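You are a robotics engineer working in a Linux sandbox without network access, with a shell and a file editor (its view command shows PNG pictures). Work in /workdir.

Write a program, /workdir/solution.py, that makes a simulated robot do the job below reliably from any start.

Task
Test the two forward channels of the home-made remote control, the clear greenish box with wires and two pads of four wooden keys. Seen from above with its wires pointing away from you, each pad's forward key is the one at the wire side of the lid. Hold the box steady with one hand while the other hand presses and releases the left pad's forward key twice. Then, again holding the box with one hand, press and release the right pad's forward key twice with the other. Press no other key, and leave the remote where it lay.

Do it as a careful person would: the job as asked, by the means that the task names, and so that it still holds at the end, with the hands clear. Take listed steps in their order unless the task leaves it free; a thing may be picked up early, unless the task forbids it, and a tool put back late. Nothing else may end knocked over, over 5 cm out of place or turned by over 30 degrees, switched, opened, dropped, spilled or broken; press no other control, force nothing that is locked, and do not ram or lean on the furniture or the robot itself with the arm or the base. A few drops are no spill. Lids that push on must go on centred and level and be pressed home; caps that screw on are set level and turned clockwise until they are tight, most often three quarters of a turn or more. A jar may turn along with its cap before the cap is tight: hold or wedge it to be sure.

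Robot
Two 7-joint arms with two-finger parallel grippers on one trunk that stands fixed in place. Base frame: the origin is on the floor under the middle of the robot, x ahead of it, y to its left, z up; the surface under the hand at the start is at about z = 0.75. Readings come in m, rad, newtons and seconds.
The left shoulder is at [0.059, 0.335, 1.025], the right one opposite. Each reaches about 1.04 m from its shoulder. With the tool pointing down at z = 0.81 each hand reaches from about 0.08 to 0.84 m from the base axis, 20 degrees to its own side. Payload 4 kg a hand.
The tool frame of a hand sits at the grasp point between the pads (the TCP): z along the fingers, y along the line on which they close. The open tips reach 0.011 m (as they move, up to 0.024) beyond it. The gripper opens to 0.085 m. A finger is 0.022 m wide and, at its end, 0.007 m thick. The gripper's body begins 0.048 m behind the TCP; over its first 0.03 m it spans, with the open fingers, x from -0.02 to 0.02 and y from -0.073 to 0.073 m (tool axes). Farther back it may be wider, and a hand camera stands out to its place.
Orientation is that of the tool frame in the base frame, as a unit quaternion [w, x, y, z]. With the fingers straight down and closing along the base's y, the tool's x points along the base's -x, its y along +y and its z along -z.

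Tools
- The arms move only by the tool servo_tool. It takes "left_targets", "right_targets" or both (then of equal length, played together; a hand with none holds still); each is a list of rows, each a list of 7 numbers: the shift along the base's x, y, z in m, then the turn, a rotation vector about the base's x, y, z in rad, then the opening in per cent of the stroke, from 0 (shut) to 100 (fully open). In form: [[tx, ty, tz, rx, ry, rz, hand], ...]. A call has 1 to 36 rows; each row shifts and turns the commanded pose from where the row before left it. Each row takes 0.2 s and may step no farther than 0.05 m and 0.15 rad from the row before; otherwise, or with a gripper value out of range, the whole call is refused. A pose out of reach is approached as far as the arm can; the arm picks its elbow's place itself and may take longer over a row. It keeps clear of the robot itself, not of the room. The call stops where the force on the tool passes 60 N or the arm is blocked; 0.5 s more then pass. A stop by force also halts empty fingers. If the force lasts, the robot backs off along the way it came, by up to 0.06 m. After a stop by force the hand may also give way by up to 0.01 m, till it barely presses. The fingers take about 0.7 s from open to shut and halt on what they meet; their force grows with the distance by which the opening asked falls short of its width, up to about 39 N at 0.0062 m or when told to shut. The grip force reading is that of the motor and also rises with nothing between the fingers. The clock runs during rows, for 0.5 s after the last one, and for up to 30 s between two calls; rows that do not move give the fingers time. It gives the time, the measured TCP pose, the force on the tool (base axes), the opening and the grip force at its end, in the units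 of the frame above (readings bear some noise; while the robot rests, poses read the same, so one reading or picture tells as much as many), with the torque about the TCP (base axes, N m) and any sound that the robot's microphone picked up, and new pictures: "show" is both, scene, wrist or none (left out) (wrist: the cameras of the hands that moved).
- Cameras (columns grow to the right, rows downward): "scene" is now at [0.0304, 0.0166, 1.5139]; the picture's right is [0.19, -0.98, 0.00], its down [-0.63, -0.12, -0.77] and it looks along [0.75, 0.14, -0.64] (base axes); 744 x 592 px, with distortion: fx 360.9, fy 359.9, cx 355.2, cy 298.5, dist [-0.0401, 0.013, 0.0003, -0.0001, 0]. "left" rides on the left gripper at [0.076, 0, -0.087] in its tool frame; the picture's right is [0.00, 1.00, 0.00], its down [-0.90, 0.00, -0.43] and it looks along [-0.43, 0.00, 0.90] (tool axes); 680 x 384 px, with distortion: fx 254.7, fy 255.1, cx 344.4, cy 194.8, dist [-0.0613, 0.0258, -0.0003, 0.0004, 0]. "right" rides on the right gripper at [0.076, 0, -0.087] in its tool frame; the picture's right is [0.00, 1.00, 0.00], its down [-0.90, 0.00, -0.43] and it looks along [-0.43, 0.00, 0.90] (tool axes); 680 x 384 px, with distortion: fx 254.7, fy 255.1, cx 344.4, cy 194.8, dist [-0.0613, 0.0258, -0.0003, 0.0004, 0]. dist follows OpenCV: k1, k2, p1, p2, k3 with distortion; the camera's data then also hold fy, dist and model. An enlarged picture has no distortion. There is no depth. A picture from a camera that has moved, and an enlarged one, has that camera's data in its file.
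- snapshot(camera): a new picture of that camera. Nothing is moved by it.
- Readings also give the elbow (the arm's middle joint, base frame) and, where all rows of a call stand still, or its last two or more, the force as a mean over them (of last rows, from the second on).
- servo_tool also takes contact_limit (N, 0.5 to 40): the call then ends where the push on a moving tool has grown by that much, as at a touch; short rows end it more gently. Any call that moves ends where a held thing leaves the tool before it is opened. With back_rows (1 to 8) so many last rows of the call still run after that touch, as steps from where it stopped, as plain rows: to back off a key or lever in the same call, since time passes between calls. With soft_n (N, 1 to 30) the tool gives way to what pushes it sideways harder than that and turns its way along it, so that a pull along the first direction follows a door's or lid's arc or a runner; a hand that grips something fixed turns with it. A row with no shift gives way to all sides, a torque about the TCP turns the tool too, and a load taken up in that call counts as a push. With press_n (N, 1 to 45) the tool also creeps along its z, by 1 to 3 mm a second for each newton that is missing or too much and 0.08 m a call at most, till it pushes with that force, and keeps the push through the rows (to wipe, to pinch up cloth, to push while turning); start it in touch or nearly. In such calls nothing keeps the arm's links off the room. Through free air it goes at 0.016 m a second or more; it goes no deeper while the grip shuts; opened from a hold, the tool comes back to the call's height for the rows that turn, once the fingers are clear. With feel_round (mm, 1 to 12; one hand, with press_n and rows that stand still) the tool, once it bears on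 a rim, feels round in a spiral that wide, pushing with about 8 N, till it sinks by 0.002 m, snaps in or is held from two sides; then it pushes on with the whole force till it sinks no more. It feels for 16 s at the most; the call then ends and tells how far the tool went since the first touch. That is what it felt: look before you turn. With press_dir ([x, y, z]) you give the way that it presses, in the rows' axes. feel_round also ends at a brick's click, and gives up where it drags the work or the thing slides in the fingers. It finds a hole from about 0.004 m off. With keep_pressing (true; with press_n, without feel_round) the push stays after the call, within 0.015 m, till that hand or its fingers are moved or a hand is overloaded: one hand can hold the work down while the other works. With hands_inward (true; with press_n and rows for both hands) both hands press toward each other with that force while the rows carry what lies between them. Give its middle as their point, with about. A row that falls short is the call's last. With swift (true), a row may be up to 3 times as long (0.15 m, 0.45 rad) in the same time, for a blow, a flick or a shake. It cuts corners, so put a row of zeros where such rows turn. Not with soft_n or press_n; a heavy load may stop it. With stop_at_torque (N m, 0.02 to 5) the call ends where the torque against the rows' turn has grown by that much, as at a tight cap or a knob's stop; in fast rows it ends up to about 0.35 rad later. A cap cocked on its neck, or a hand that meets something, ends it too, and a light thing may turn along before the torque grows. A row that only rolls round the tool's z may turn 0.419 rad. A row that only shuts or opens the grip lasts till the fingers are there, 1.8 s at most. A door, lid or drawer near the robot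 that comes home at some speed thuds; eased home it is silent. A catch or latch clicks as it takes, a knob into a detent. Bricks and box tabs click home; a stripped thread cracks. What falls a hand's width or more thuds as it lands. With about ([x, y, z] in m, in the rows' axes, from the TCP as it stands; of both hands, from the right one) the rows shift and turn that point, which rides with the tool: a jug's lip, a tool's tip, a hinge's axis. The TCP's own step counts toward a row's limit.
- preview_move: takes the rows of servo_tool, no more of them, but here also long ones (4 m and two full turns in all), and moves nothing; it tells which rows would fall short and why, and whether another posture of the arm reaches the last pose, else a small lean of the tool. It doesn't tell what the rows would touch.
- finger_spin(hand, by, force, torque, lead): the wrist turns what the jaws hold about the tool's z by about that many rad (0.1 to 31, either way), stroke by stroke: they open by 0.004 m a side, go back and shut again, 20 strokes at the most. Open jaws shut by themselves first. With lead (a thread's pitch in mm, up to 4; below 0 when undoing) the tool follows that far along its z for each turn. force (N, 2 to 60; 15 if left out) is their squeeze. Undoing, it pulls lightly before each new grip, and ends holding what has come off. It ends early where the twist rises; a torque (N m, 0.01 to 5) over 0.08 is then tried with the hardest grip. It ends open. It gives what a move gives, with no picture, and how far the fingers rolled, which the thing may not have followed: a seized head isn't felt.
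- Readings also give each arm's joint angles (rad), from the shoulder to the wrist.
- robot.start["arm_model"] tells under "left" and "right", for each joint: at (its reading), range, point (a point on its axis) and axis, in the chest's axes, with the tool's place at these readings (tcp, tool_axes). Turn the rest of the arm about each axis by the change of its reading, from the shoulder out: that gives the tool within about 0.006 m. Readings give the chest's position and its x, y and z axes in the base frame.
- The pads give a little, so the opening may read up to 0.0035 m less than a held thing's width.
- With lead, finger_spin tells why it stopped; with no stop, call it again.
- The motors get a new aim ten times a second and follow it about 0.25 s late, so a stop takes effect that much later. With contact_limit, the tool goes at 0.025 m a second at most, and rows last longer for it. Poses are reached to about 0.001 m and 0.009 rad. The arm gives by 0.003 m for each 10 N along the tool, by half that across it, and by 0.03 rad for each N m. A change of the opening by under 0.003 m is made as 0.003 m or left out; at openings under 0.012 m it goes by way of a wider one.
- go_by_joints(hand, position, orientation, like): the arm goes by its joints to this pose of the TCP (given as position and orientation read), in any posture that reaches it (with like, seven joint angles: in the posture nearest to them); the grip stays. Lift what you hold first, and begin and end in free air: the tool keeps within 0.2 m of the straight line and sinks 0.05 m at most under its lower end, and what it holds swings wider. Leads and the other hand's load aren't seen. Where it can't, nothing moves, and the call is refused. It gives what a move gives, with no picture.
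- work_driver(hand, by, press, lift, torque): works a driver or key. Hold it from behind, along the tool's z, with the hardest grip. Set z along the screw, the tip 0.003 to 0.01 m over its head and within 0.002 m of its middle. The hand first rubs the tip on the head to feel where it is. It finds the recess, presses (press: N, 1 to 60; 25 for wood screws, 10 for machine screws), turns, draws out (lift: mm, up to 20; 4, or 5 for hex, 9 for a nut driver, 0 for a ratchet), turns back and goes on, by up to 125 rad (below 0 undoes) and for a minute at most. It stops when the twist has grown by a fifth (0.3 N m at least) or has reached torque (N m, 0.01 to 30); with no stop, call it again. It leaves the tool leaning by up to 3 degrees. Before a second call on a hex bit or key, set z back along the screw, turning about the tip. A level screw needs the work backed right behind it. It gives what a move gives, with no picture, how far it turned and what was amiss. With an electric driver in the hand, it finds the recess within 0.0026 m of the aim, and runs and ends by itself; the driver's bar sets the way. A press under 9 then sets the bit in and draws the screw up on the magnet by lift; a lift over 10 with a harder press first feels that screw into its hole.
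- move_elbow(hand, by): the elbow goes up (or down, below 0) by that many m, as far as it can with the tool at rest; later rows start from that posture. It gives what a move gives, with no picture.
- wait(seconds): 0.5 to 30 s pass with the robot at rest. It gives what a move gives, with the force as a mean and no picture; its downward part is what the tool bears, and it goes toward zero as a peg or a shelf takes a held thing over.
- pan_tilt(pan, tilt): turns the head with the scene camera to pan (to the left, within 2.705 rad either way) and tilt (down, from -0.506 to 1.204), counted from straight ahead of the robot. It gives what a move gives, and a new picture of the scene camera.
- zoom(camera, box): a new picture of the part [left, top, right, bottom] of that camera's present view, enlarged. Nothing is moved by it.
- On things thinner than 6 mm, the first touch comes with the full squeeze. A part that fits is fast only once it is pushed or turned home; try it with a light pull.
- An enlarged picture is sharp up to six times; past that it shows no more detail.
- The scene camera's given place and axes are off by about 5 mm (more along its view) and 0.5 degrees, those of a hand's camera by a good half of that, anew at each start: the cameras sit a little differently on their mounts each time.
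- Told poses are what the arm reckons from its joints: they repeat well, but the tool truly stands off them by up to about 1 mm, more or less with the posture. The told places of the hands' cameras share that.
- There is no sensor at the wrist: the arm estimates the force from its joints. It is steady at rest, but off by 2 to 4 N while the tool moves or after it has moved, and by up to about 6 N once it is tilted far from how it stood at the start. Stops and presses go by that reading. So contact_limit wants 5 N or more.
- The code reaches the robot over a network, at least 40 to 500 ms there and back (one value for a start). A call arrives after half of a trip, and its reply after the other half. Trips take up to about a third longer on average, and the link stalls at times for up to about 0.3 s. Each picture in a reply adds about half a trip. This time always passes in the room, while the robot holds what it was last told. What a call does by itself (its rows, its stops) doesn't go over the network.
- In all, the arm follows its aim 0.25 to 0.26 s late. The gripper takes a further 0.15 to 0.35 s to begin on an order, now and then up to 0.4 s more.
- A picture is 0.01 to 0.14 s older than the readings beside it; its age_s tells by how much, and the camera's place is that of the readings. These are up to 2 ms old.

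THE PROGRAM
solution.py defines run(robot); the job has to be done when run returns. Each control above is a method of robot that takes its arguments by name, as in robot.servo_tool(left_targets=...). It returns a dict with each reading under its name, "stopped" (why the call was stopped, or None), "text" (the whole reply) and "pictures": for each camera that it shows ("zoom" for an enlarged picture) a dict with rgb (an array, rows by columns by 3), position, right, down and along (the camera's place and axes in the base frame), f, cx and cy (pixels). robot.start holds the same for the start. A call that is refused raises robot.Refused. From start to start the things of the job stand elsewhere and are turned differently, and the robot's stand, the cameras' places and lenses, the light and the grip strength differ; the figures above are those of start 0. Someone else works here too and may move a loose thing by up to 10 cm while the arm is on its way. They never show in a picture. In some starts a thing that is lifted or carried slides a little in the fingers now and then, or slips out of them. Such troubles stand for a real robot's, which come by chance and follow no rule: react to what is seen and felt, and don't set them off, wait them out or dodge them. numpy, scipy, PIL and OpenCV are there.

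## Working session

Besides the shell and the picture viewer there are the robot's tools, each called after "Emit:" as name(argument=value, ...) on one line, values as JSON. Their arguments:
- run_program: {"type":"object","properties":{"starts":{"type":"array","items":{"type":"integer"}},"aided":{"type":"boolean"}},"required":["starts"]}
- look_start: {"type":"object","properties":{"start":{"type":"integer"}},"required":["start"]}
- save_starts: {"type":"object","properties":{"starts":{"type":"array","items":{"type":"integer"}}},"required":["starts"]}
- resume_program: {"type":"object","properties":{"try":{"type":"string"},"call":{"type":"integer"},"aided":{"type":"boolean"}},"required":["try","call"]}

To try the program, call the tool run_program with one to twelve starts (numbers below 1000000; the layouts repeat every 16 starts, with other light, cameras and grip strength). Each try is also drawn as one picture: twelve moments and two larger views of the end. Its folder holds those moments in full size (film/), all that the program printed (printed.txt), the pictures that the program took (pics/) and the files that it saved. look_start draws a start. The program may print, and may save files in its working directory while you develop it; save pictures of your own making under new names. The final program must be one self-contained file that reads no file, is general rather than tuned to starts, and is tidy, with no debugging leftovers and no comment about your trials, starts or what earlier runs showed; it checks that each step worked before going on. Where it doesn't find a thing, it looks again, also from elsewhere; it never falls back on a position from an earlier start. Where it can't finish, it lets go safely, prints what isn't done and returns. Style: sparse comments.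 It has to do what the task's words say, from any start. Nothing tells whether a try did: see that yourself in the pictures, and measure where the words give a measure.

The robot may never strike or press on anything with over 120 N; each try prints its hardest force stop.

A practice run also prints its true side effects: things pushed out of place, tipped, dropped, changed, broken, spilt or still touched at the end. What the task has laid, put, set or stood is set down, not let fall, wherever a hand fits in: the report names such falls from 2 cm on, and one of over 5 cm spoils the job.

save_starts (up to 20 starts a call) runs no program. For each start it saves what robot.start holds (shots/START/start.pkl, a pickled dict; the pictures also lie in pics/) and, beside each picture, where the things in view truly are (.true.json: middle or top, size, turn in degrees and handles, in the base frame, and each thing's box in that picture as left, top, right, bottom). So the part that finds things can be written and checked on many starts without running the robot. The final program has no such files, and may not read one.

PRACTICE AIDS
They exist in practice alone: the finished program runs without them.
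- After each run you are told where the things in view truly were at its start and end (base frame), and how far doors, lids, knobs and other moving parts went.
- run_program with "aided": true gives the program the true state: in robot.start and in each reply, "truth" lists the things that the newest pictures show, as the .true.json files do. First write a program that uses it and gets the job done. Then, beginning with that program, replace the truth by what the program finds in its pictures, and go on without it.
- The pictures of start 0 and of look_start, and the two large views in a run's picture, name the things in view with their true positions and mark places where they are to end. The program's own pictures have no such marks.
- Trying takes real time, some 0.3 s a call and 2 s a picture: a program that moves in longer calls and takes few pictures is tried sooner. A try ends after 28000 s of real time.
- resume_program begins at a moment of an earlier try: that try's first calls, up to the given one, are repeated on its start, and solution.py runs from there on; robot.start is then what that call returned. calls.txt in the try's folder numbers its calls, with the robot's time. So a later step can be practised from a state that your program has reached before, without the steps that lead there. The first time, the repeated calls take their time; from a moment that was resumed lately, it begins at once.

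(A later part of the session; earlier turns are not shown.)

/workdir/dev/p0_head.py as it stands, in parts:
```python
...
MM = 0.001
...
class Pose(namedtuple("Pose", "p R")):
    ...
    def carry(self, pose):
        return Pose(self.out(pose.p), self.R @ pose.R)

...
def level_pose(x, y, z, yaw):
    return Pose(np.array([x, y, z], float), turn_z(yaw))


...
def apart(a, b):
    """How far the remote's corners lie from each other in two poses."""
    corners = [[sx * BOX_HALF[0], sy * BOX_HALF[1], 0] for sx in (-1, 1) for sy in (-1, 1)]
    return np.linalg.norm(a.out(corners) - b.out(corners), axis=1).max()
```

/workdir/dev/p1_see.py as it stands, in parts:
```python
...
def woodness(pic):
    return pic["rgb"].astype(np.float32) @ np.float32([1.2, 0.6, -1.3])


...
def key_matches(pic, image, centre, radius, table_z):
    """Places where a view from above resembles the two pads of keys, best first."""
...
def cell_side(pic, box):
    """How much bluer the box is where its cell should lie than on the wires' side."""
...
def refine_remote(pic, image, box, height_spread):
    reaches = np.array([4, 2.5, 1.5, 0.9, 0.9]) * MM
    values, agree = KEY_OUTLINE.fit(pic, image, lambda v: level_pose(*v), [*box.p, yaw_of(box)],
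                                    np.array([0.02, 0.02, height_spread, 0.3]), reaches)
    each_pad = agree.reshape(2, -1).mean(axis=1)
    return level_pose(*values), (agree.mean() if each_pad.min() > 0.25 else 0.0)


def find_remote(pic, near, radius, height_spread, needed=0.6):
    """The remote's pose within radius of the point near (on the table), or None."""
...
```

```bash
cd /workdir; ls; cat dev/build.sh; cat dev/p0_head.py dev/p1_see.py
```

```text
dev
log.txt
pics
runs
shots
solution.py
start0
#!/bin/bash
cd /workdir; cat dev/p0_head.py dev/p1_see.py dev/p2_plan.py dev/p3_move.py > solution.py
if [ "$1" == "dbg" ]; then cat dev/dbg.py $2 >> solution.py; fi
python3 -c "import solution"
"""Hold the remote control with one hand and press each pad's forward key twice with the other."""
from collections import Counter, namedtuple

import cv2
import numpy as np
from scipy import ndimage
from scipy.optimize import least_squares
from scipy.spatial.transform import Rotation

MM = 0.001
UP = np.array([0.0, 0.0, 1.0])
TABLE_Z = 0.75
SIDE = {"left": 1, "right": -1}
SHOULDERS = {hand: np.array([0.059, 0.335 * side, 1.025]) for hand, side in SIDE.items()}

# The remote's own frame: x along the box, y toward the wires, z up from the table.
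KEY_TOP = 26 * MM
LID_TOP = 20 * MM
BOX_HALF = np.array([49.5, 36.0]) * MM
GRIP_WIDTH = 72 * MM
STROKE = 85 * MM
CLEAR = 5 * MM
CELL = np.array([0.0, -22.0, 14.0]) * MM
KEY_CORNERS = {
    "left forward": [(-40.8, 24.9), (-23.4, 23.8), (-22.7, 13.5), (-39.9, 13.7)],
    "left outer": [(-50.4, 15.3), (-40.2, 13.1), (-42.2, -2.0), (-52.6, -0.5)],
    "left inner": [(-23.7, 13.2), (-13.6, 14.3), (-13.2, -3.4), (-23.3, -4.6)],
    "left reverse": [(-39.9, -2.6), (-23.7, -2.6), (-23.7, -12.2), (-40.7, -13.0)],
    "right forward": [(26.4, 25.5), (43.1, 24.8), (43.0, 15.1), (26.5, 15.6)],
    "right inner": [(16.8, 14.6), (26.4, 15.4), (27.1, -1.8), (18.1, -2.0)],
    "right outer": [(43.2, 14.6), (52.5, 14.6), (51.6, -2.7), (42.4, -2.0)],
    "right reverse": [(26.1, -2.2), (42.2, -2.6), (41.4, -11.9), (25.7, -11.8)],
}
KEYS = {name: np.c_[np.array(c) * MM, [KEY_TOP] * 4] for name, c in KEY_CORNERS.items()}

# The light strips on the open finger pads, in the tool frame; they show how a hand camera really sits.
PAD_STRIPS = np.array([[(11, y, -26.5), (11, y, 7.3), (11, y + 5.1, 7.3), (11, y + 5.1, -26.5)]
                       for y in (-48.3, 43.2)]) * MM


class Setback(Exception):
    """A step did not work out; the hands draw back before anything else is tried."""


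class Pose(namedtuple("Pose", "p R")):
    def out(self, points):
        return np.asarray(points) @ self.R.T + self.p

    def into(self, points):
        return (np.asarray(points) - self.p) @ self.R

    def shifted(self, by):
        return Pose(self.p + by, self.R)

    def carry(self, pose):
        return Pose(self.out(pose.p), self.R @ pose.R)

    def relative(self, pose):
        return Pose(self.into(pose.p), self.R.T @ pose.R)


def turn_z(angle):
    c, s = np.cos(angle), np.sin(angle)
    return np.array([[c, -s, 0], [s, c, 0], [0, 0, 1]])


def level_pose(x, y, z, yaw):
    return Pose(np.array([x, y, z], float), turn_z(yaw))


def yaw_of(pose):
    return np.arctan2(pose.R[1, 0], pose.R[0, 0])


def apart(a, b):
    """How far the remote's corners lie from each other in two poses."""
    corners = [[sx * BOX_HALF[0], sy * BOX_HALF[1], 0] for sx in (-1, 1) for sy in (-1, 1)]
    return np.linalg.norm(a.out(corners) - b.out(corners), axis=1).max()


# ---------------------------------------------------------------- seeing

def project(pic, points):
    d = np.asarray(points) - pic["position"]
    depth = np.maximum(d @ pic["along"], 1e-3)
    x, y = d @ pic["right"] / depth, d @ pic["down"] / depth
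    if pic.get("dist") is not None:
        k1, k2, p1, p2, k3 = pic["dist"]
        r = np.minimum(x * x + y * y, 4.0)
        s = 1 + r * (k1 + r * (k2 + r * k3))
        x, y = x * s + 2 * p1 * x * y + p2 * (r + 2 * x * x), y * s + 2 * p2 * x * y + p1 * (r + 2 * y * y)
    return np.stack([pic["cx"] + pic["f"] * x, pic["cy"] + pic.get("fy", pic["f"]) * y], axis=-1)


def sample(image, uv):
    return ndimage.map_coordinates(image, [uv[..., 1], uv[..., 0]], order=1, mode="nearest")


def woodness(pic):
    return pic["rgb"].astype(np.float32) @ np.float32([1.2, 0.6, -1.3])


def brightness(pic):
    return pic["rgb"].astype(np.float32).mean(axis=2)


class Outline:
    """The edges of bright, flat quadrilaterals, cut into short pieces."""

    def __init__(self, quads, thickness=0.0):
        quads = np.asarray(quads)
        a, b = quads.reshape(-1, 3), np.roll(quads, -1, axis=1).reshape(-1, 3)
        along = (b - a) / np.linalg.norm(b - a, axis=1, keepdims=True)
        out = a - np.repeat(quads.mean(axis=1), 4, axis=0)
        out -= along * np.sum(out * along, axis=1, keepdims=True)
        steps = np.linspace(0.14, 0.86, 12)[None, :, None]
        self.points = (a[:, None] + steps * (b - a)[:, None]).reshape(-1, 6, 3)
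        self.middles = self.points.mean(axis=1)
        self.outward = np.repeat(out / np.linalg.norm(out, axis=1, keepdims=True), 2, axis=0)
        self.thickness = thickness

    def measure(self, pic, image, pose, reach, scale):
        uv = project(pic, pose.out(self.points))
        middle = uv.mean(axis=1)
        normal = (uv[:, -1] - uv[:, 0]) @ np.array([[0, 1], [-1, 0]])
        normal /= np.linalg.norm(normal, axis=1, keepdims=True) + 1e-9
        beyond = project(pic, pose.out(self.middles + MM * self.outward)) - middle
        normal *= np.sign(np.sum(normal * beyond, axis=1, keepdims=True))
        below = project(pic, pose.out(self.middles - self.thickness * UP)) - middle
        flank = np.maximum(np.sum(normal * below, axis=1), 0)

        span = max(reach * scale, 2.0)
        t = np.arange(-span - 3, span + 3, 0.25)
        profile = sample(image, uv[:, :, None] + t[:, None] * normal[:, None, None]).mean(axis=1)
        drop = -4 * ndimage.gaussian_filter1d(profile, 3.5, axis=1, order=1)
        peak = (drop >= np.roll(drop, 1, axis=1)) & (drop > np.roll(drop, -1, axis=1)) & (abs(t) <= span)
        score = np.where(peak, drop, 0) * np.exp(-0.5 * (t / span) ** 2)
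        best = score.argmax(axis=1)
        strength = score.max(axis=1)
        h, w = image.shape
        seen = (strength > 0.25 * np.percentile(strength, 75)) & np.all((middle > 4) & (middle < (w - 5, h - 5)), 1)
        return middle + t[best, None] * normal, normal, flank, seen

    def fit(self, pic, image, make_pose, guess, spread, reaches):
        """Fits the pose's parameters to the picture; gives them and which edge pieces agree."""
        guess = values = np.array(guess, float)
        scale = pic["f"] / np.linalg.norm(make_pose(guess).out(self.middles.mean(axis=0)) - pic["position"])
        for reach in reaches:
            found, normal, flank, seen = self.measure(pic, image, make_pose(values), reach, scale)
            noise = np.hypot(max(0.12 * reach * scale, 0.4), 0.5 * flank)

            def misses(v):
                off = np.sum((project(pic, make_pose(v).out(self.middles)) - found) * normal, axis=1)
                return np.r_[off / noise * seen, (v - guess) / spread]

            result = least_squares(misses, values, loss="cauchy", x_scale=spread, max_nfev=25)
            values = result.x
        off = abs(result.fun[:len(seen)]) * noise
        return values, seen & (off < np.maximum(0.3 * MM * scale, 0.7) + flank)


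KEY_OUTLINE = Outline(list(KEYS.values()), thickness=2 * MM)
PAD_OUTLINE = Outline(PAD_STRIPS)


def camera_error(pic, tool):
    """The shift, in tool axes, that puts the finger pads where the hand camera shows them; or None."""
    image = brightness(pic)
    camera_axes = np.array([pic["right"], pic["down"], pic["along"]]) @ tool.R
    shifts = (np.mgrid[-9:9.1:0.75, -9:9.1:0.75, -18:18.1:1.2].reshape(3, -1).T * MM @ camera_axes)[:, None]
    inner, outer = (np.log(5 + sample(cv2.GaussianBlur(image, (0, 0), 1.2), project(
        pic, tool.out(PAD_OUTLINE.middles + d * PAD_OUTLINE.outward + shifts)))) for d in (-0.9 * MM, 0.9 * MM))
    guess = shifts[np.clip(inner - outer, -0.1, 0.35).sum(axis=1).argmax(), 0]
    shift, agree = PAD_OUTLINE.fit(pic, image, lambda v: tool.shifted(tool.R @ v), guess,
                                   np.full(3, 5 * MM), (1.5 * MM, 0.8 * MM, 0.8 * MM))
    return shift if agree.mean() >= 0.7 else None


def key_patterns(pixel):
    half = int(66 * MM / pixel)
    for yaw in np.radians(np.arange(0, 360, 5)):
        keys = np.zeros((2 * half + 1,) * 2, np.uint8)
        for quad in KEYS.values():
            corners = (quad @ turn_z(yaw).T)[:, :2] / pixel + half
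            cv2.fillConvexPoly(keys, np.int32(corners * 16), 255, cv2.LINE_AA, 4)
        zone = np.float32(ndimage.distance_transform_edt(keys < 128) * pixel < 4.5 * MM)
        pattern = (np.float32(keys) - keys[zone > 0].mean()) * zone
        yield yaw, pattern / np.linalg.norm(pattern), zone


MAP_PIXEL = 1.5 * MM
KEY_PATTERNS = list(key_patterns(MAP_PIXEL))


def key_matches(pic, image, centre, radius, table_z):
    """Places where a view from above resembles the two pads of keys, best first."""
    steps = np.arange(-radius - 0.06, radius + 0.06, MAP_PIXEL)
    x, y = np.meshgrid(centre[0] + steps, centre[1] + steps)
    uv = project(pic, np.dstack([x, y, np.full_like(x, table_z + KEY_TOP)])).astype(np.float32)
    scale = pic["f"] / np.linalg.norm(np.r_[centre[:2], table_z] - pic["position"])
    top = cv2.remap(cv2.GaussianBlur(image, (0, 0), 0.4 * scale * MAP_PIXEL), uv[..., 0], uv[..., 1],
                    cv2.INTER_LINEAR, borderValue=float(np.median(image)))
    top -= top.mean()
    floor = (0.08 * np.ptp(np.percentile(image, [1, 99.5]))) ** 2
    best, best_yaw = np.zeros_like(top), np.zeros_like(top)
    for yaw, pattern, zone in KEY_PATTERNS:
        n = zone.sum()
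        variation = cv2.filter2D(top * top, -1, zone) - cv2.filter2D(top, -1, zone) ** 2 / n
        match = cv2.filter2D(top, -1, pattern) / np.sqrt(np.maximum(variation, 0) + n * floor + 1e-6)
        best_yaw[match > best] = yaw
        best = np.maximum(best, match)
    peaks = np.argwhere((best == ndimage.maximum_filter(best, 15)) & (best > 0.25))
    peaks = sorted(map(tuple, peaks), key=lambda i: -best[i])[:4]
    return [level_pose(x[i], y[i], table_z, best_yaw[i]) for i in peaks]


def cell_side(pic, box):
    """How much bluer the box is where its cell should lie than on the wires' side."""
    line = CELL + np.outer(np.linspace(-16, 16, 17) * MM, [1, 0, 0])
    blue = pic["rgb"].astype(np.float32)
    blue = (blue[..., 2] - blue[..., 0]) / (blue[..., 2] + blue[..., 0] + 10)
    here, across = (np.median(sample(blue, project(pic, box.out(line * [1, s, 1])))) for s in (1, -1))
    return here - across


def refine_remote(pic, image, box, height_spread):
    reaches = np.array([4, 2.5, 1.5, 0.9, 0.9]) * MM
    values, agree = KEY_OUTLINE.fit(pic, image, lambda v: level_pose(*v), [*box.p, yaw_of(box)],
                                    np.array([0.02, 0.02, height_spread, 0.3]), reaches)
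    each_pad = agree.reshape(2, -1).mean(axis=1)
    return level_pose(*values), (agree.mean() if each_pad.min() > 0.25 else 0.0)


def find_remote(pic, near, radius, height_spread, needed=0.6):
    """The remote's pose within radius of the point near (on the table), or None."""
    image = woodness(pic)
    best, best_score = None, needed
    for match in key_matches(pic, image, near, radius, near[2]):
        # The pads look much alike after a half turn; the keys' shapes and the blue cell tell the ways apart.
        turned = match.carry(level_pose(2.5 * MM, 12.5 * MM, 0, np.pi))
        for guess in (match, turned):
            box, score = refine_remote(pic, image, guess, height_spread)
            if score > best_score and cell_side(pic, box) > 0.03:
                best, best_score = box, score
        if best_score > 0.8:
            break
    return best
```

```bash
cd /workdir; cat dev/p2_plan.py
```

```text
# ---------------------------------------------------------------- planning, in the remote's frame

def lean(azimuth, elevation, roll=0):
    """Tool axes of a hand whose wrist lies that way from its tips, camera on top, then rolled (degrees)."""
    return Rotation.from_euler("ZYZ", [azimuth, -90 - elevation, roll], degrees=True).as_matrix()


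def between(a, b, count):
    turn = Rotation.from_matrix(b.R @ a.R.T).as_rotvec()
    return [Pose(a.p + t * (b.p - a.p), Rotation.from_rotvec(t * turn).as_matrix() @ a.R)
            for t in np.linspace(0, 1, count)]


def hand_distance(points, gap):
    """From points in the tool frame to the hand with its fingers that far apart; sizes are in mm."""
    x, y, z = np.moveaxis(np.float32(points) / np.float32(MM), -1, 0)
    y = abs(y)

    def outside(value, low, high):
        return np.maximum(np.maximum(low - value, value - high), 0) ** 2

    def block(xs, ys, zs, x=x, z=z):
        return outside(x, *xs) + outside(y, *ys) + outside(z, *zs)

    def bar(a, b, radius, half_width):
        dy, dz = b[0] - a[0], b[1] - a[1]
        t = np.clip(((y - a[0]) * dy + (z - a[1]) * dz) / (dy * dy + dz * dz), 0, 1)
        across = np.hypot(y - a[0] - t * dy, z - a[1] - t * dz)
        return outside(x, -half_width, half_width) + outside(across, 0, radius)

    def drum(radius, zs):
        return outside(np.hypot(x, y), 0, radius) + outside(z, *zs)

    pad = gap / MM / 2
    drop = (57.2 ** 2 - (pad - 5.5) ** 2) ** 0.5 - 57
    root, knuckle, crank = (pad + 7, drop - 20), (pad + 24, drop - 26), (54 + 0.19 * pad, -62 - 0.565 * pad)
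    camera = {"x": 0.9 * (x - 80) + 0.43 * (z + 99), "z": 0.9 * (z + 99) - 0.43 * (x - 80)}
    parts = [block((-11, 11), (pad, pad + 7.5), (drop - 14, drop + 24)),
             block((-8, 8), (pad, pad + 13.5), (drop - 20, drop + 18)),
             bar(root, knuckle, 8, 14), bar(knuckle, crank, 7.5, 14), bar(crank, (30, -84), 8, 14),
             bar((13, -77), root, 7, 18), bar((0, -85), (17, -85), 26, 19),
             block((-16, 16), (0, 26), (-80, -48)), drum(38, (-250, -100)), drum(48, (-355, -250)),
             block((-55, -30), (0, 22), (-119, -81)), block((30, 73), (0, 47), (-164, -137)),
             block((-13, 13), (0, 13), (-13, 13), **camera), block((-55, 0), (0, 7), (-8, 4), **camera)]
    return np.sqrt(np.min(parts, axis=0)) * MM


def hand_skin(gap):
    """Points on the hand's surface, densest at the fingers."""
    points = np.mgrid[-75:115:5, -95:96:5, -370:45:5].reshape(3, -1).T * MM
    distance = hand_distance(points, gap)
    near = (distance > MM) & (distance < 10 * MM)
    points, distance = points[near], distance[near, None]
    slope = np.stack([hand_distance(points + 0.1 * MM * axis, gap) for axis in np.eye(3)], axis=1) - distance
    points -= distance * slope / np.maximum(np.linalg.norm(slope, axis=1, keepdims=True), 1e-9)
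    points = points[hand_distance(points, gap) < 0.5 * MM]
    cell = np.select([points[:, 2:] > -0.04, points[:, 2:] > -0.17], [5, 9], 24)
    return points[np.unique(np.c_[np.floor(points / MM / cell), cell], axis=0, return_index=True)[1]]


def key_points(skip):
    """Points all over the tops of the keys, except the one named."""
    s, t = np.mgrid[0:1:7j, 0:1:7j].reshape(2, -1)
    weights = np.c_[(1 - s) * (1 - t), s * (1 - t), s * t, (1 - s) * t]
    return np.vstack([weights @ quad for name, quad in KEYS.items() if name != skip])


SHUT_HAND, OPEN_HAND = hand_skin(0.0), hand_skin(0.085)
HAND_BODY = SHUT_HAND[SHUT_HAND[:, 2] < -0.02]
FINGERTIP = np.array([(x, y, 24) for x in (-11, 11) for y in (-6, 6)]) * MM
PAD_HEEL = np.array([-11, 0, 15]) * MM
SHANK, WRIST = np.array([[0, 0, -0.2], [0, 0, -0.3095]])
REACH = 0.72

# Room that a plan needs, and room beyond which more is no better.
ROOM = {"hands": (0.005, 0.03), "keys": (0.002, 0.005), "clutter": (0.005, 0.035), "reach": (0.0, 0.04),
        "arms": (0.13, 0.22)}

Stance = namedtuple("Stance", "hand pose gap merit arm")


def merit(**room):
    shares = np.array([(value - ROOM[name][0]) / np.ptp(ROOM[name]) for name, value in room.items()])
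    return np.sqrt(np.minimum(shares, 1)).sum() if shares.min() >= 0 else -np.inf


def stances(box, poses, gap, key=None):
    """The poses that a hand can reach without brushing the clutter or any key but the one named."""
    others = key_points(skip=key)
    for pose in poses:
        for hand, shoulder in SHOULDERS.items():
            wrist, shoulder = pose.out(WRIST), box.into(shoulder)
            reach = REACH - np.linalg.norm(wrist - shoulder)
            if reach < 0:
                continue
            room = {} if gap else {"keys": hand_distance(pose.shifted(-2 * MM * UP).into(others), 0).min(),
                                   "clutter": pose.out(HAND_BODY)[:, 2].min() - KEY_TOP}
            arm = np.vstack([np.linspace(pose.out(SHANK), wrist, 3), np.linspace(wrist, shoulder, 8)])
            stance = Stance(hand, pose, gap, merit(reach=reach, **room), arm)
            if stance.merit > -np.inf:
                yield stance


def fingertip_on(spot, axes):
    """The pose of the shut hand whose lowest corner or edge lies on the spot."""
    corners = FINGERTIP @ axes.T
    return Pose(spot - corners[corners[:, 2] < corners[:, 2].min() + 0.5 * MM].mean(axis=0), axes)


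def end_grips(box):
    """Two fingers across one end of the box, the hand leaning out and away from the keys."""
    leans = [(end, lean(90 - 90 * end, elevation)) for end in (-1, 1) for elevation in (38, 48, 60)]
    return stances(box, [Pose(np.array([43 * end, -1, 5.5]) * MM - axes @ PAD_HEEL, axes) for end, axes in leans],
                   GRIP_WIDTH)


def lid_holds(box):
    """Shut fingertips bearing on the bare lid, for where no end is in reach."""
    return stances(box, [fingertip_on(np.array([x, -27 * MM, LID_TOP]), lean(azimuth, elevation))
                         for x in (-0.034, 0.034) for azimuth in range(0, 360, 20) for elevation in (35, 50)], 0.0)


def presses(box, key):
    # A little toward the wires, where the key has no neighbours.
    spot = KEYS[key].mean(axis=0) + [0, MM, 0]
    return stances(box, [fingertip_on(spot, lean(azimuth, elevation, roll)) for roll in (0, -30, 30, -50, 50, -70, 70)
                         for elevation in (50, 57, 43, 65, 35) for azimuth in range(0, 360, 10)], 0.0, key)


def viewing_pose(stance):
    """Where the hand waits and its camera sees the keys between the open fingers."""
    return stance.pose.shifted(0.075 * UP if stance.gap else 0.025 * UP - 0.09 * stance.pose.R[:, 2])


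def hovering_pose(stance):
    return stance.pose.shifted((0.032 if stance.gap else 0.012) * UP)


def hand_gap(hold, poses, skin):
    return hand_distance([hold.pose.relative(pose).out(skin) for pose in poses], hold.gap).min()


def pairings(holds, pressing):
    """The best ways for one hand to hold while the other comes in and presses, best first."""
    ranked = []
    for press in pressing:
        poses = [press.pose.shifted(-2 * MM * UP), *between(hovering_pose(press), viewing_pose(press), 5)[1:3]]
        for hold in holds:
            arms = np.linalg.norm(hold.arm[:, None] - press.arm, axis=2).min()
            if hold.hand != press.hand and arms >= ROOM["arms"][0]:
                hands = hand_gap(hold, poses, SHUT_HAND)
                ranked.append((hold.merit + press.merit + merit(arms=arms) + 2 * merit(hands=hands), hold, press))
    ranked.sort(key=lambda entry: -entry[0])
    return [(hold, press) for score, hold, press in ranked[:30] if score > -np.inf]


def way_is_clear(hold, press, start):
    view = viewing_pose(press)
    return (hand_gap(hold, between(start, view, 25), OPEN_HAND) > 3 * ROOM["hands"][0]
            and hand_gap(hold, between(view, hovering_pose(press), 20), SHUT_HAND) > ROOM["hands"][0])
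```

```bash
cd /workdir; cat dev/p3_move.py; cat dev/dbg.py
```

```text
# ---------------------------------------------------------------- moving

READY = {hand: Pose(np.array([0.58, 0.36 * side, 0.98]), lean(180, 65)) for hand, side in SIDE.items()}
ELBOW_UP = [0.0, 0.4, 0.0, 1.9, 0.0, 0.5, 0.0]
HEAD_VIEWS = [(0.0, 0.75), (0.45, 0.8), (-0.45, 0.8), (0.0, 1.05), (0.0, 0.55)]


def difference(a, b):
    return b.p - a.p, Rotation.from_matrix(b.R @ a.R.T).as_rotvec()


class Arms:
    """The robot's moves and looks. Each hand remembers the way it came in, to leave by it."""

    def __init__(self, robot):
        self.robot = robot
        self.now = dict(robot.start)
        self.opening = dict.fromkeys(SIDE, 100.0)
        self.way_back = {hand: [] for hand in SIDE}
        self.camera_shift = {}

    def call(self, tool, **arguments):
        reply = getattr(self.robot, tool)(**arguments)
        self.now.update(reply)
        return reply

    def pose(self, hand):
        w, x, y, z = self.now[f"{hand}_orientation"]
        return Pose(np.array(self.now[f"{hand}_position"]), Rotation.from_quat([x, y, z, w]).as_matrix())

    def rows(self, hand, shift, turn, count):
        # Rows count in tenths of a millimetre; rounding the running sum keeps the total right.
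        reached = np.round(np.linspace(0, np.r_[shift, turn], count + 1), 4)
        return [[*step, self.opening[hand]] for step in np.diff(reached, axis=0).round(4).tolist()]

    def servo(self, hand, rows, **options):
        for first in range(0, len(rows), 36):
            reply = self.call("servo_tool", **{f"{hand}_targets": rows[first:first + 36]}, **options)
            if reply["stopped"]:
                break
        return reply

    def move(self, hand, goal, step=0.035, **options):
        """Goes straight to the goal and tells whether the hand got there."""
        shift, turn = difference(self.pose(hand), goal)
        count = int(max(np.linalg.norm(shift) / step, np.linalg.norm(turn) / 0.11)) + 1
        self.servo(hand, self.rows(hand, shift, turn, count), **options)
        shift, turn = difference(self.pose(hand), goal)
        return np.linalg.norm(shift) < 3 * MM and np.linalg.norm(turn) < 0.03

    def advance(self, hand, goal, **options):
        self.way_back[hand].append(self.pose(hand))
        return self.move(hand, goal, **options)

    def sink(self, hand, by):
        """Straight down, or up, too gently for a key to bounce; gives whether a click was heard."""
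        rows = self.rows(hand, -by * UP, np.zeros(3), int(abs(by) / (0.6 * MM if by > 0 else 1.2 * MM)) + 1)
        return "click" in str(self.servo(hand, rows).get("heard"))

    def set_fingers(self, hand, opening):
        if opening != self.opening[hand]:
            self.opening[hand] = opening
            self.servo(hand, self.rows(hand, np.zeros(3), np.zeros(3), 3))

    def withdraw(self, hand, stop_short=0):
        if self.opening[hand] > 0:
            self.set_fingers(hand, 100.0)
        way = self.way_back[hand]
        while len(way) > stop_short:
            self.move(hand, way.pop(), step=0.015 if way else 0.035)
        self.set_fingers(hand, 100.0)

    def can_reach(self, hand, poses):
        rows = [self.rows(hand, *difference(a, b), 1)[0] for a, b in zip([self.pose(hand), *poses], poses)]
        return "every row is in reach" in self.robot.preview_move(**{f"{hand}_targets": rows})["text"]

    def get_ready(self, hand):
        goal = READY[hand]
        x, y, z, w = map(float, Rotation.from_matrix(goal.R).as_quat())
        try:
            self.call("go_by_joints", hand=hand, position=goal.p.tolist(), orientation=[w, x, y, z], like=ELBOW_UP)
        except self.robot.Refused:
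            return False
        return np.linalg.norm(self.pose(hand).p - goal.p) < 0.02

    def corrected(self, camera, pic):
        if camera not in self.camera_shift:
            return pic
        return {**pic, "position": pic["position"] - self.pose(camera).R @ self.camera_shift[camera]}

    def snapshot(self, camera):
        return self.corrected(camera, self.call("snapshot", camera=camera)["pictures"][camera])

    def enlarge(self, camera, pic, points):
        uv = np.clip(project(pic, points), 0, pic["rgb"].shape[1::-1])
        box = [int(edge) for edge in (*uv.min(axis=0), *uv.max(axis=0))]
        return self.corrected(camera, self.call("zoom", camera=camera, box=box)["pictures"]["zoom"])

    def check_camera(self, hand):
        """Finds how the hand's camera sits, turning the hand to the light if its fingers are hard to make out."""
        around = np.vstack([PAD_STRIPS.reshape(-1, 3) + [x, y, 0] for x in (-0.012, 0.012) for y in (-0.012, 0.012)])
        for axes in (None, lean(180, 40), lean(180, 50, 35), lean(180, 50, -35)):
            if axes is not None:
                self.advance(hand, Pose(READY[hand].p, axes))
            pic = self.enlarge(hand, self.snapshot(hand), self.pose(hand).out(around))
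            shift = camera_error(pic, self.pose(hand))
            self.withdraw(hand)
            if shift is not None:
                self.camera_shift[hand] = shift
                return
        raise Setback(f"the {hand} camera does not show its own fingers")

    def survey(self):
        """Roughly where the remote lies."""
        for pan, tilt in HEAD_VIEWS:
            pic = self.call("pan_tilt", pan=pan, tilt=tilt)["pictures"]["scene"]
            centre = pic["position"] + pic["along"] * (TABLE_Z - pic["position"][2]) / pic["along"][2]
            pic = self.enlarge("scene", pic, centre + [[x, y, 0] for x in (-0.25, 0.2) for y in (-0.3, 0.3)])
            box = find_remote(pic, centre, 0.33, 0.01)
            if box is not None:
                return level_pose(*box.p[:2], TABLE_Z, yaw_of(box))
        for hand in SIDE:
            box = find_remote(self.snapshot(hand), np.r_[self.pose(hand).p[:2], TABLE_Z], 0.35, 0.01)
            if box is not None:
                return box
        raise Setback("the remote is nowhere to be seen")

    def look(self, hand, expected):
        """Exactly where the remote lies, as that hand's camera sees it."""
        pic = self.snapshot(hand)
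        box = find_remote(pic, expected.p, 0.12, 0.01, needed=0.45)
        if box is not None:
            frame = [[x, y, KEY_TOP] for x in (-0.06, 0.06) for y in (-0.022, 0.034)]
            pic = self.enlarge(hand, pic, box.out(frame))
            box, agreement = refine_remote(pic, woodness(pic), box, 0.01)
            if agreement > 0.55:
                return box
        raise Setback(f"the {hand} camera does not show the remote where it was")


# ---------------------------------------------------------------- the job

class Job:
    def __init__(self, robot):
        self.arms = Arms(robot)
        self.to_press = ["left forward"] * 2 + ["right forward"] * 2
        self.hold = None
        self.failures = Counter()

    def work(self):
        arms = self.arms
        unready = [hand for hand in SIDE if not arms.get_ready(hand)]
        if not all(arms.get_ready(hand) or arms.move(hand, READY[hand]) for hand in unready):
            raise Setback("the hands cannot get to their places beside the work")
        for hand in SIDE:
            if hand not in arms.camera_shift:
                arms.check_camera(hand)
        box = arms.survey()
        while self.to_press:
            key = self.to_press[0]
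            plan = self.hold and self.choose(box, key, [self.hold])
            if not plan:
                self.let_go()
                plan, box = self.take_hold(box, key)
            self.test_key(box, key, plan[1])
        arms.withdraw(self.hold.hand, stop_short=1)
        moved = apart(arms.look(self.hold.hand, box), box)
        print(f"Both forward keys clicked twice; the remote lies within {moved / MM:.0f} mm of where it was.")

    def let_go(self):
        holder = self.hold and self.hold.hand
        self.hold = None
        for hand in sorted(SIDE, key=lambda hand: hand == holder):
            self.arms.withdraw(hand)

    def fail(self, stance, why):
        self.failures[stance.hand, stance.pose.p.tobytes()] += 1
        raise Setback(why)

    def worth_trying(self, options):
        return [stance for stance in options if self.failures[stance.hand, stance.pose.p.tobytes()] < 2]

    def in_reach(self, box, stance):
        way = [viewing_pose(stance), hovering_pose(stance), stance.pose.shifted(-0.006 * UP * (not stance.gap))]
        return self.arms.can_reach(stance.hand, [box.carry(pose) for pose in way])

    def choose(self, box, key, holds):
        """A hold and a press that go together, or None."""
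        holds = self.worth_trying(holds)
        reachable = {id(hold): True for hold in holds if hold is self.hold}
        for hold, press in pairings(holds, self.worth_trying(presses(box, key))):
            if not way_is_clear(hold, press, box.relative(READY[press.hand])):
                continue
            if id(hold) not in reachable:
                reachable[id(hold)] = self.in_reach(box, hold)
            if reachable[id(hold)] and self.in_reach(box, press):
                return hold, press
        return None

    def take_hold(self, box, key):
        arms = self.arms
        for _ in range(5):
            plan = self.choose(box, key, end_grips(box)) or self.choose(box, key, lid_holds(box))
            if not plan:
                raise Setback(f"no way to hold the remote and reach the {key} key")
            hold, press = plan
            hand = hold.hand
            arms.withdraw(press.hand)
            go = arms.move if arms.way_back[hand] else arms.advance
            if not go(hand, box.carry(viewing_pose(hold))):
                self.fail(hold, f"the {hand} hand did not get over the remote")
            planned, box = box, arms.look(hand, box)
            if apart(planned, box) > 5 * MM:
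                continue
            arms.set_fingers(hand, 100.0 if hold.gap else 0.0)
            if not arms.advance(hand, box.carry(hovering_pose(hold)), step=0.015):
                self.fail(hold, f"the {hand} hand did not get down to the remote")
            if hold.gap:
                planned, box = box, arms.look(hand, box)
            if apart(planned, box) <= 5 * MM:
                self.settle(box, hold)
                return plan, box
            arms.withdraw(hand, stop_short=1)
        raise Setback("the remote does not stay in one place")

    def settle(self, box, hold):
        """Lowers the hovering hand and makes its hold firm."""
        arms, hand = self.arms, hold.hand
        self.hold = hold
        goal = box.carry(hold.pose)
        arms.move(hand, box.carry(hovering_pose(hold)))
        arms.advance(hand, goal, step=0.005, contact_limit=7)
        if arms.pose(hand).p[2] > goal.p[2] + 4 * MM:
            self.fail(hold, f"the {hand} hand met something on its way down")
        if hold.gap:
            arms.set_fingers(hand, 100 * (GRIP_WIDTH - 6 * MM) / STROKE)
        else:
            arms.sink(hand, 6 * MM)
        if not self.is_held(box):
            self.fail(hold, f"the {hand} hand has no firm hold of the remote")

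    def is_held(self, box):
        hand, now = self.hold.hand, self.arms.now
        if self.hold.gap:
            return abs(now[f"{hand}_opening"] - GRIP_WIDTH) < 4 * MM and now[f"{hand}_finger_force"] > 6
        return abs(self.arms.pose(hand).p[2] - box.carry(self.hold.pose).p[2]) < 4 * MM

    def test_key(self, held, key, press):
        arms, hand = self.arms, press.hand
        if not arms.advance(hand, held.carry(viewing_pose(press))):
            self.fail(press, f"the {hand} hand did not get over the {key} key")
        box = arms.look(hand, held)
        if apart(box, held) > 7 * MM:
            raise Setback("the remote is not where it was gripped")
        arms.set_fingers(hand, 0.0)
        if not arms.advance(hand, box.carry(hovering_pose(press)), step=0.005, contact_limit=10):
            self.fail(press, f"the {hand} hand did not get down to the {key} key")
        arms.advance(hand, box.carry(press.pose).shifted(CLEAR * UP), step=0.004)
        while self.to_press[:1] == [key]:
            if not self.is_held(held):
                raise Setback("the hold on the remote has slipped")
            if not self.stroke(hand):
                self.fail(press, f"the {key} key did not click")
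            self.to_press.pop(0)
            if arms.pose(hand).p[2] < box.carry(press.pose).p[2] + CLEAR / 2:
                raise Setback(f"the finger did not come off the {key} key")
        arms.withdraw(hand)

    def stroke(self, hand):
        """Down until the key has clicked and bears on its stop, then up again; gives whether it clicked."""
        arms = self.arms
        top = arms.pose(hand).p[2]
        asked, step, clicked = 0.0, CLEAR + 5.5 * MM, False
        while asked < CLEAR + 9 * MM:
            clicked |= arms.sink(hand, step)
            asked, step = asked + step, 2 * MM
            # The arm gives about a millimetre for each newton.
            held_back = asked - (top - arms.pose(hand).p[2])
            if held_back > (1 * MM if clicked else 6 * MM):
                break
        arms.sink(hand, -asked)
        return clicked


def run(robot):
    job = Job(robot)
    for _ in range(6):
        try:
            job.work()
        except (Setback, robot.Refused, ValueError) as why:
            print(f"Setback: {why}")
        job.let_go()
        if not job.to_press:
            return
    print("Not done: still to be pressed:", ", ".join(job.to_press))


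import pickle, time
_run = run
_LOG = open("log.txt", "w")
_KEEP = []
def _log(*a): print(*a, file=_LOG, flush=True)
def _truth(reply):
    for t in reply.get("truth") or []:
        if t["name"] == "remote control": _truth.box = level_pose(*t["centre"][:2], .75, np.radians(t["yaw"]))
_truth.box = None
class _Spy:
    def __init__(s, robot): s.r = robot; s.start = robot.start; s.Refused = robot.Refused; _truth(robot.start); s.n = 0
    def __getattr__(s, name):
        def f(**k):
            import inspect
            who = [fr.function for fr in inspect.stack(0)[1:7] if fr.function not in ("call", "servo", "work", "run", "<module>")]
            try: r = getattr(s.r, name)(**k)
            except Exception as e: _log("REFUSED", name, e); raise
            s.n += 1; _truth(r)
            notes = [l for l in r["text"].split("\n") if not l.startswith(("left_", "right_", "chest", "head", "t:")) and "joints allow" not in l]
            hs = [h for h in SIDE if h + "_targets" in k or k.get("hand") == h]
            if name in ("servo_tool", "go_by_joints"):
                h = hs[0]; o = "left" if h == "right" else "right"
                _log(s.n, f"t{r['t']:.1f}", "<".join(who[:3]), h[0], r[h + "_position"], "F", r[h + "_wrist_force"], "Fo", r[o + "_wrist_force"], "op", r[h + "_opening"], r[h + "_finger_force"], r[o + "_finger_force"], "J", np.round(r[h + "_joint angles"], 1), r["stopped"] or "", notes or "")
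            elif name == "preview_move": _log(s.n, name, hs, notes)
            else:
                _KEEP.append(dict(n=s.n, name=name, k=k, r=r))
                if r.get("heard"): _log(s.n, name, "HEARD", r["heard"])
            return r
        return f
def _wrap(cls, name, show):
    f = getattr(cls, name)
    def g(self, *a, **k):
        r = f(self, *a, **k); _log("##", name, show(self, r, *a)); return r
    setattr(cls, name, g)
def _err(b):
    if _truth.box is None: return np.round([*b.p * 1000, np.degrees(yaw_of(b))], 1)
    d = _truth.box.relative(b); return "err", np.round([*d.p * 1000, np.degrees(yaw_of(d))], 1), np.round(b.p, 3)
def _desc(b, s):
    P = b.carry(s.pose); a, e, r = Rotation.from_matrix(P.R).as_euler("ZYZ", degrees=True)
    return f"{s.hand[0]}({(a+180)%360:.0f},{e-90:.0f},{(r+360)%360-180:.0f})"
_wrap(Arms, "look", lambda s, r, *a: (a[0], _err(r), round(_refine.last, 2)))
_wrap(Arms, "survey", lambda s, r: _err(r))
_wrap(Arms, "check_camera", lambda s, r, h: np.round(s.camera_shift[h] * 1000, 1))
_wrap(Job, "choose", lambda s, r, b, k, h: r and (k, r[0].gap, _desc(b, r[0]), _desc(b, r[1]), round(1000 * float(hand_gap(r[0], [r[1].pose], SHUT_HAND)), 1)))
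_refine = refine_remote
def refine_remote(*a):
    r = _refine(*a); _refine.last = r[1]; return r
def run(robot):
    try: _run(_Spy(robot))
    finally: pickle.dump(_KEEP, open("keep.pkl", "wb"))
```

```bash
cd /workdir; python3 - <<'E'
p='dev/p1_see.py'
s=open(p).read()
old=s[s.index('def find_remote'):]
new='''def find_remote(pic, near, radius, height_spread, needed=0.6):
    """The remote's pose within radius of the point near (on the table), or None."""
    image = woodness(pic)
    best, best_score = None, needed + 0.05
    for match in key_matches(pic, image, near, radius, near[2]):
        # The pads look much alike after a half turn; the keys' shapes and the blue cell tell the ways apart.
        turned = match.carry(level_pose(2.5 * MM, 12.5 * MM, 0, np.pi))
        for guess in (match, turned):
            box, agreement = refine_remote(pic, image, guess, height_spread)
            score = agreement + np.clip(cell_side(pic, box), -0.3, 0.3)
            if agreement > needed and score > best_score:
                best, best_score = box, score
        if best_score > 1:
            break
    return best

'''
s=s.replace(old,new)
open(p,'w').write(s)
E
dev/build.sh dbg; cat dev/sumlog.py; cat dev/t_flip.py; ls runs
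```

```text
import sys,re,glob,ast
verbose='-v' in sys.argv
for d in [a for a in sys.argv[1:] if a!='-v']:
    print('==',d,open(d+'/printed.txt').read().strip().replace('\n',' | ')[:300])
    looks=[];strokes=[];other=[]
    for l in open(d+'/log.txt'):
        l=l.strip();c=re.sub(r"np\.float64|array|'err',|[()'\[\]]","",l);c=re.sub(r',? +',' ',c).replace('0.07200000000000001','grip')
        if l.startswith('## look'): w=c.split();looks.append(w[2][0]+' '+' '.join(w[3:7])+' a'+w[-1])
        elif l.startswith('## hover'): w=c.split();other.append('hover '+w[3][0]+' '+' '.join(w[4:8])+' a'+w[-1]) if verbose else 0
        elif l.startswith('## choose'):
            if c[10:] not in other: other.append(c[10:])
        elif l.startswith('## check'): other.append('cal '+c[16:])
        elif l.startswith('## survey'): other.append('survey '+' '.join(c.split()[2:6]))
        elif 'sink<stroke' in l:
            w=c.split();strokes.append(f"{float(w[6])*1000:.1f}/{w[10]}N"+'*'*l.count('click'))
        elif 'set_fingers<settle' in l: w=c.split();other.append('GRIP '+' '.join(w[15:18])+' F '+' '.join(w[8:11]))
        elif 'preview' in l:
            if 'every row is in reach' not in l: other.append(c[:200])
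        elif 'REFUSED' in l or 'HEARD' in l or not re.search(r'\]$',l) or l.count('[')>4: other.append('!! '+c[:300])
    print('  looks',' | '.join(looks));print('  strokes',' '.join(strokes));print('  ',' | '.join(other))
import pickle,sys,glob
exec(open('dev/p0_head.py').read()+open('dev/p1_see.py').read())
def pics(d):
    for e in pickle.load(open(d+'/keep.pkl','rb')):
        T=[t for t in e['r'].get('truth') or [] if t['name']=='remote control']
        if T and e['n']>6 and 'hover' not in e:
            cam=e['k'].get('camera','scene')
            yield e['n'],e['name'][:4]+'_'+cam[0],list(e['r']['pictures'].values())[0],level_pose(*T[0]['centre'][:2],.75,np.radians(T[0]['yaw']))
if __name__=='__main__':
  for d in sys.argv[1:]:
    out=[]
    for n,tag,pic,tb in pics(d):
        if tag[:4]=='zoom' and tag[-1]!='s' or tag[:3]=='pan': continue
        im=woodness(pic);good=(0,0);flip=(0,0);false=(0,0)
        for m in key_matches(pic,im,tb.p,.33 if tag[-1]=='s' else .12,.75):
            for g in (m,m.carry(level_pose(2.5*MM,12.5*MM,0,np.pi))):
                b,s=refine_remote(pic,im,g,.01);r=tb.relative(b);v=(round(float(s),2),round(float(cell_side(pic,b)),2))
                if np.hypot(*r.p[:2])<.03 and abs(yaw_of(r))<.1: good=max(good,v)
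                elif np.hypot(*r.p[:2])<.04 and abs(yaw_of(r))>3: flip=max(flip,v)
                else: false=max(false,v)
        out.append(f"{tag[-1]} {good[0]}/{good[1]} {flip[0]}/{flip[1]} {false[0]}/{false[1]}")
    print(d,' | '.join(out))
002_start0
003_start0
004_start0
005_start9
006_start0
007_start16
007_start17
007_start18
007_start19
007_start20
007_start21
007_start22
007_start23
008_start0
009_start0
010_start0
011_start0
012_start2
012_start5
012_start7
012_start9
013_start5
014_start5
015_start2
016_start7
017_start9
018_start7
019_start7
020_start2
```

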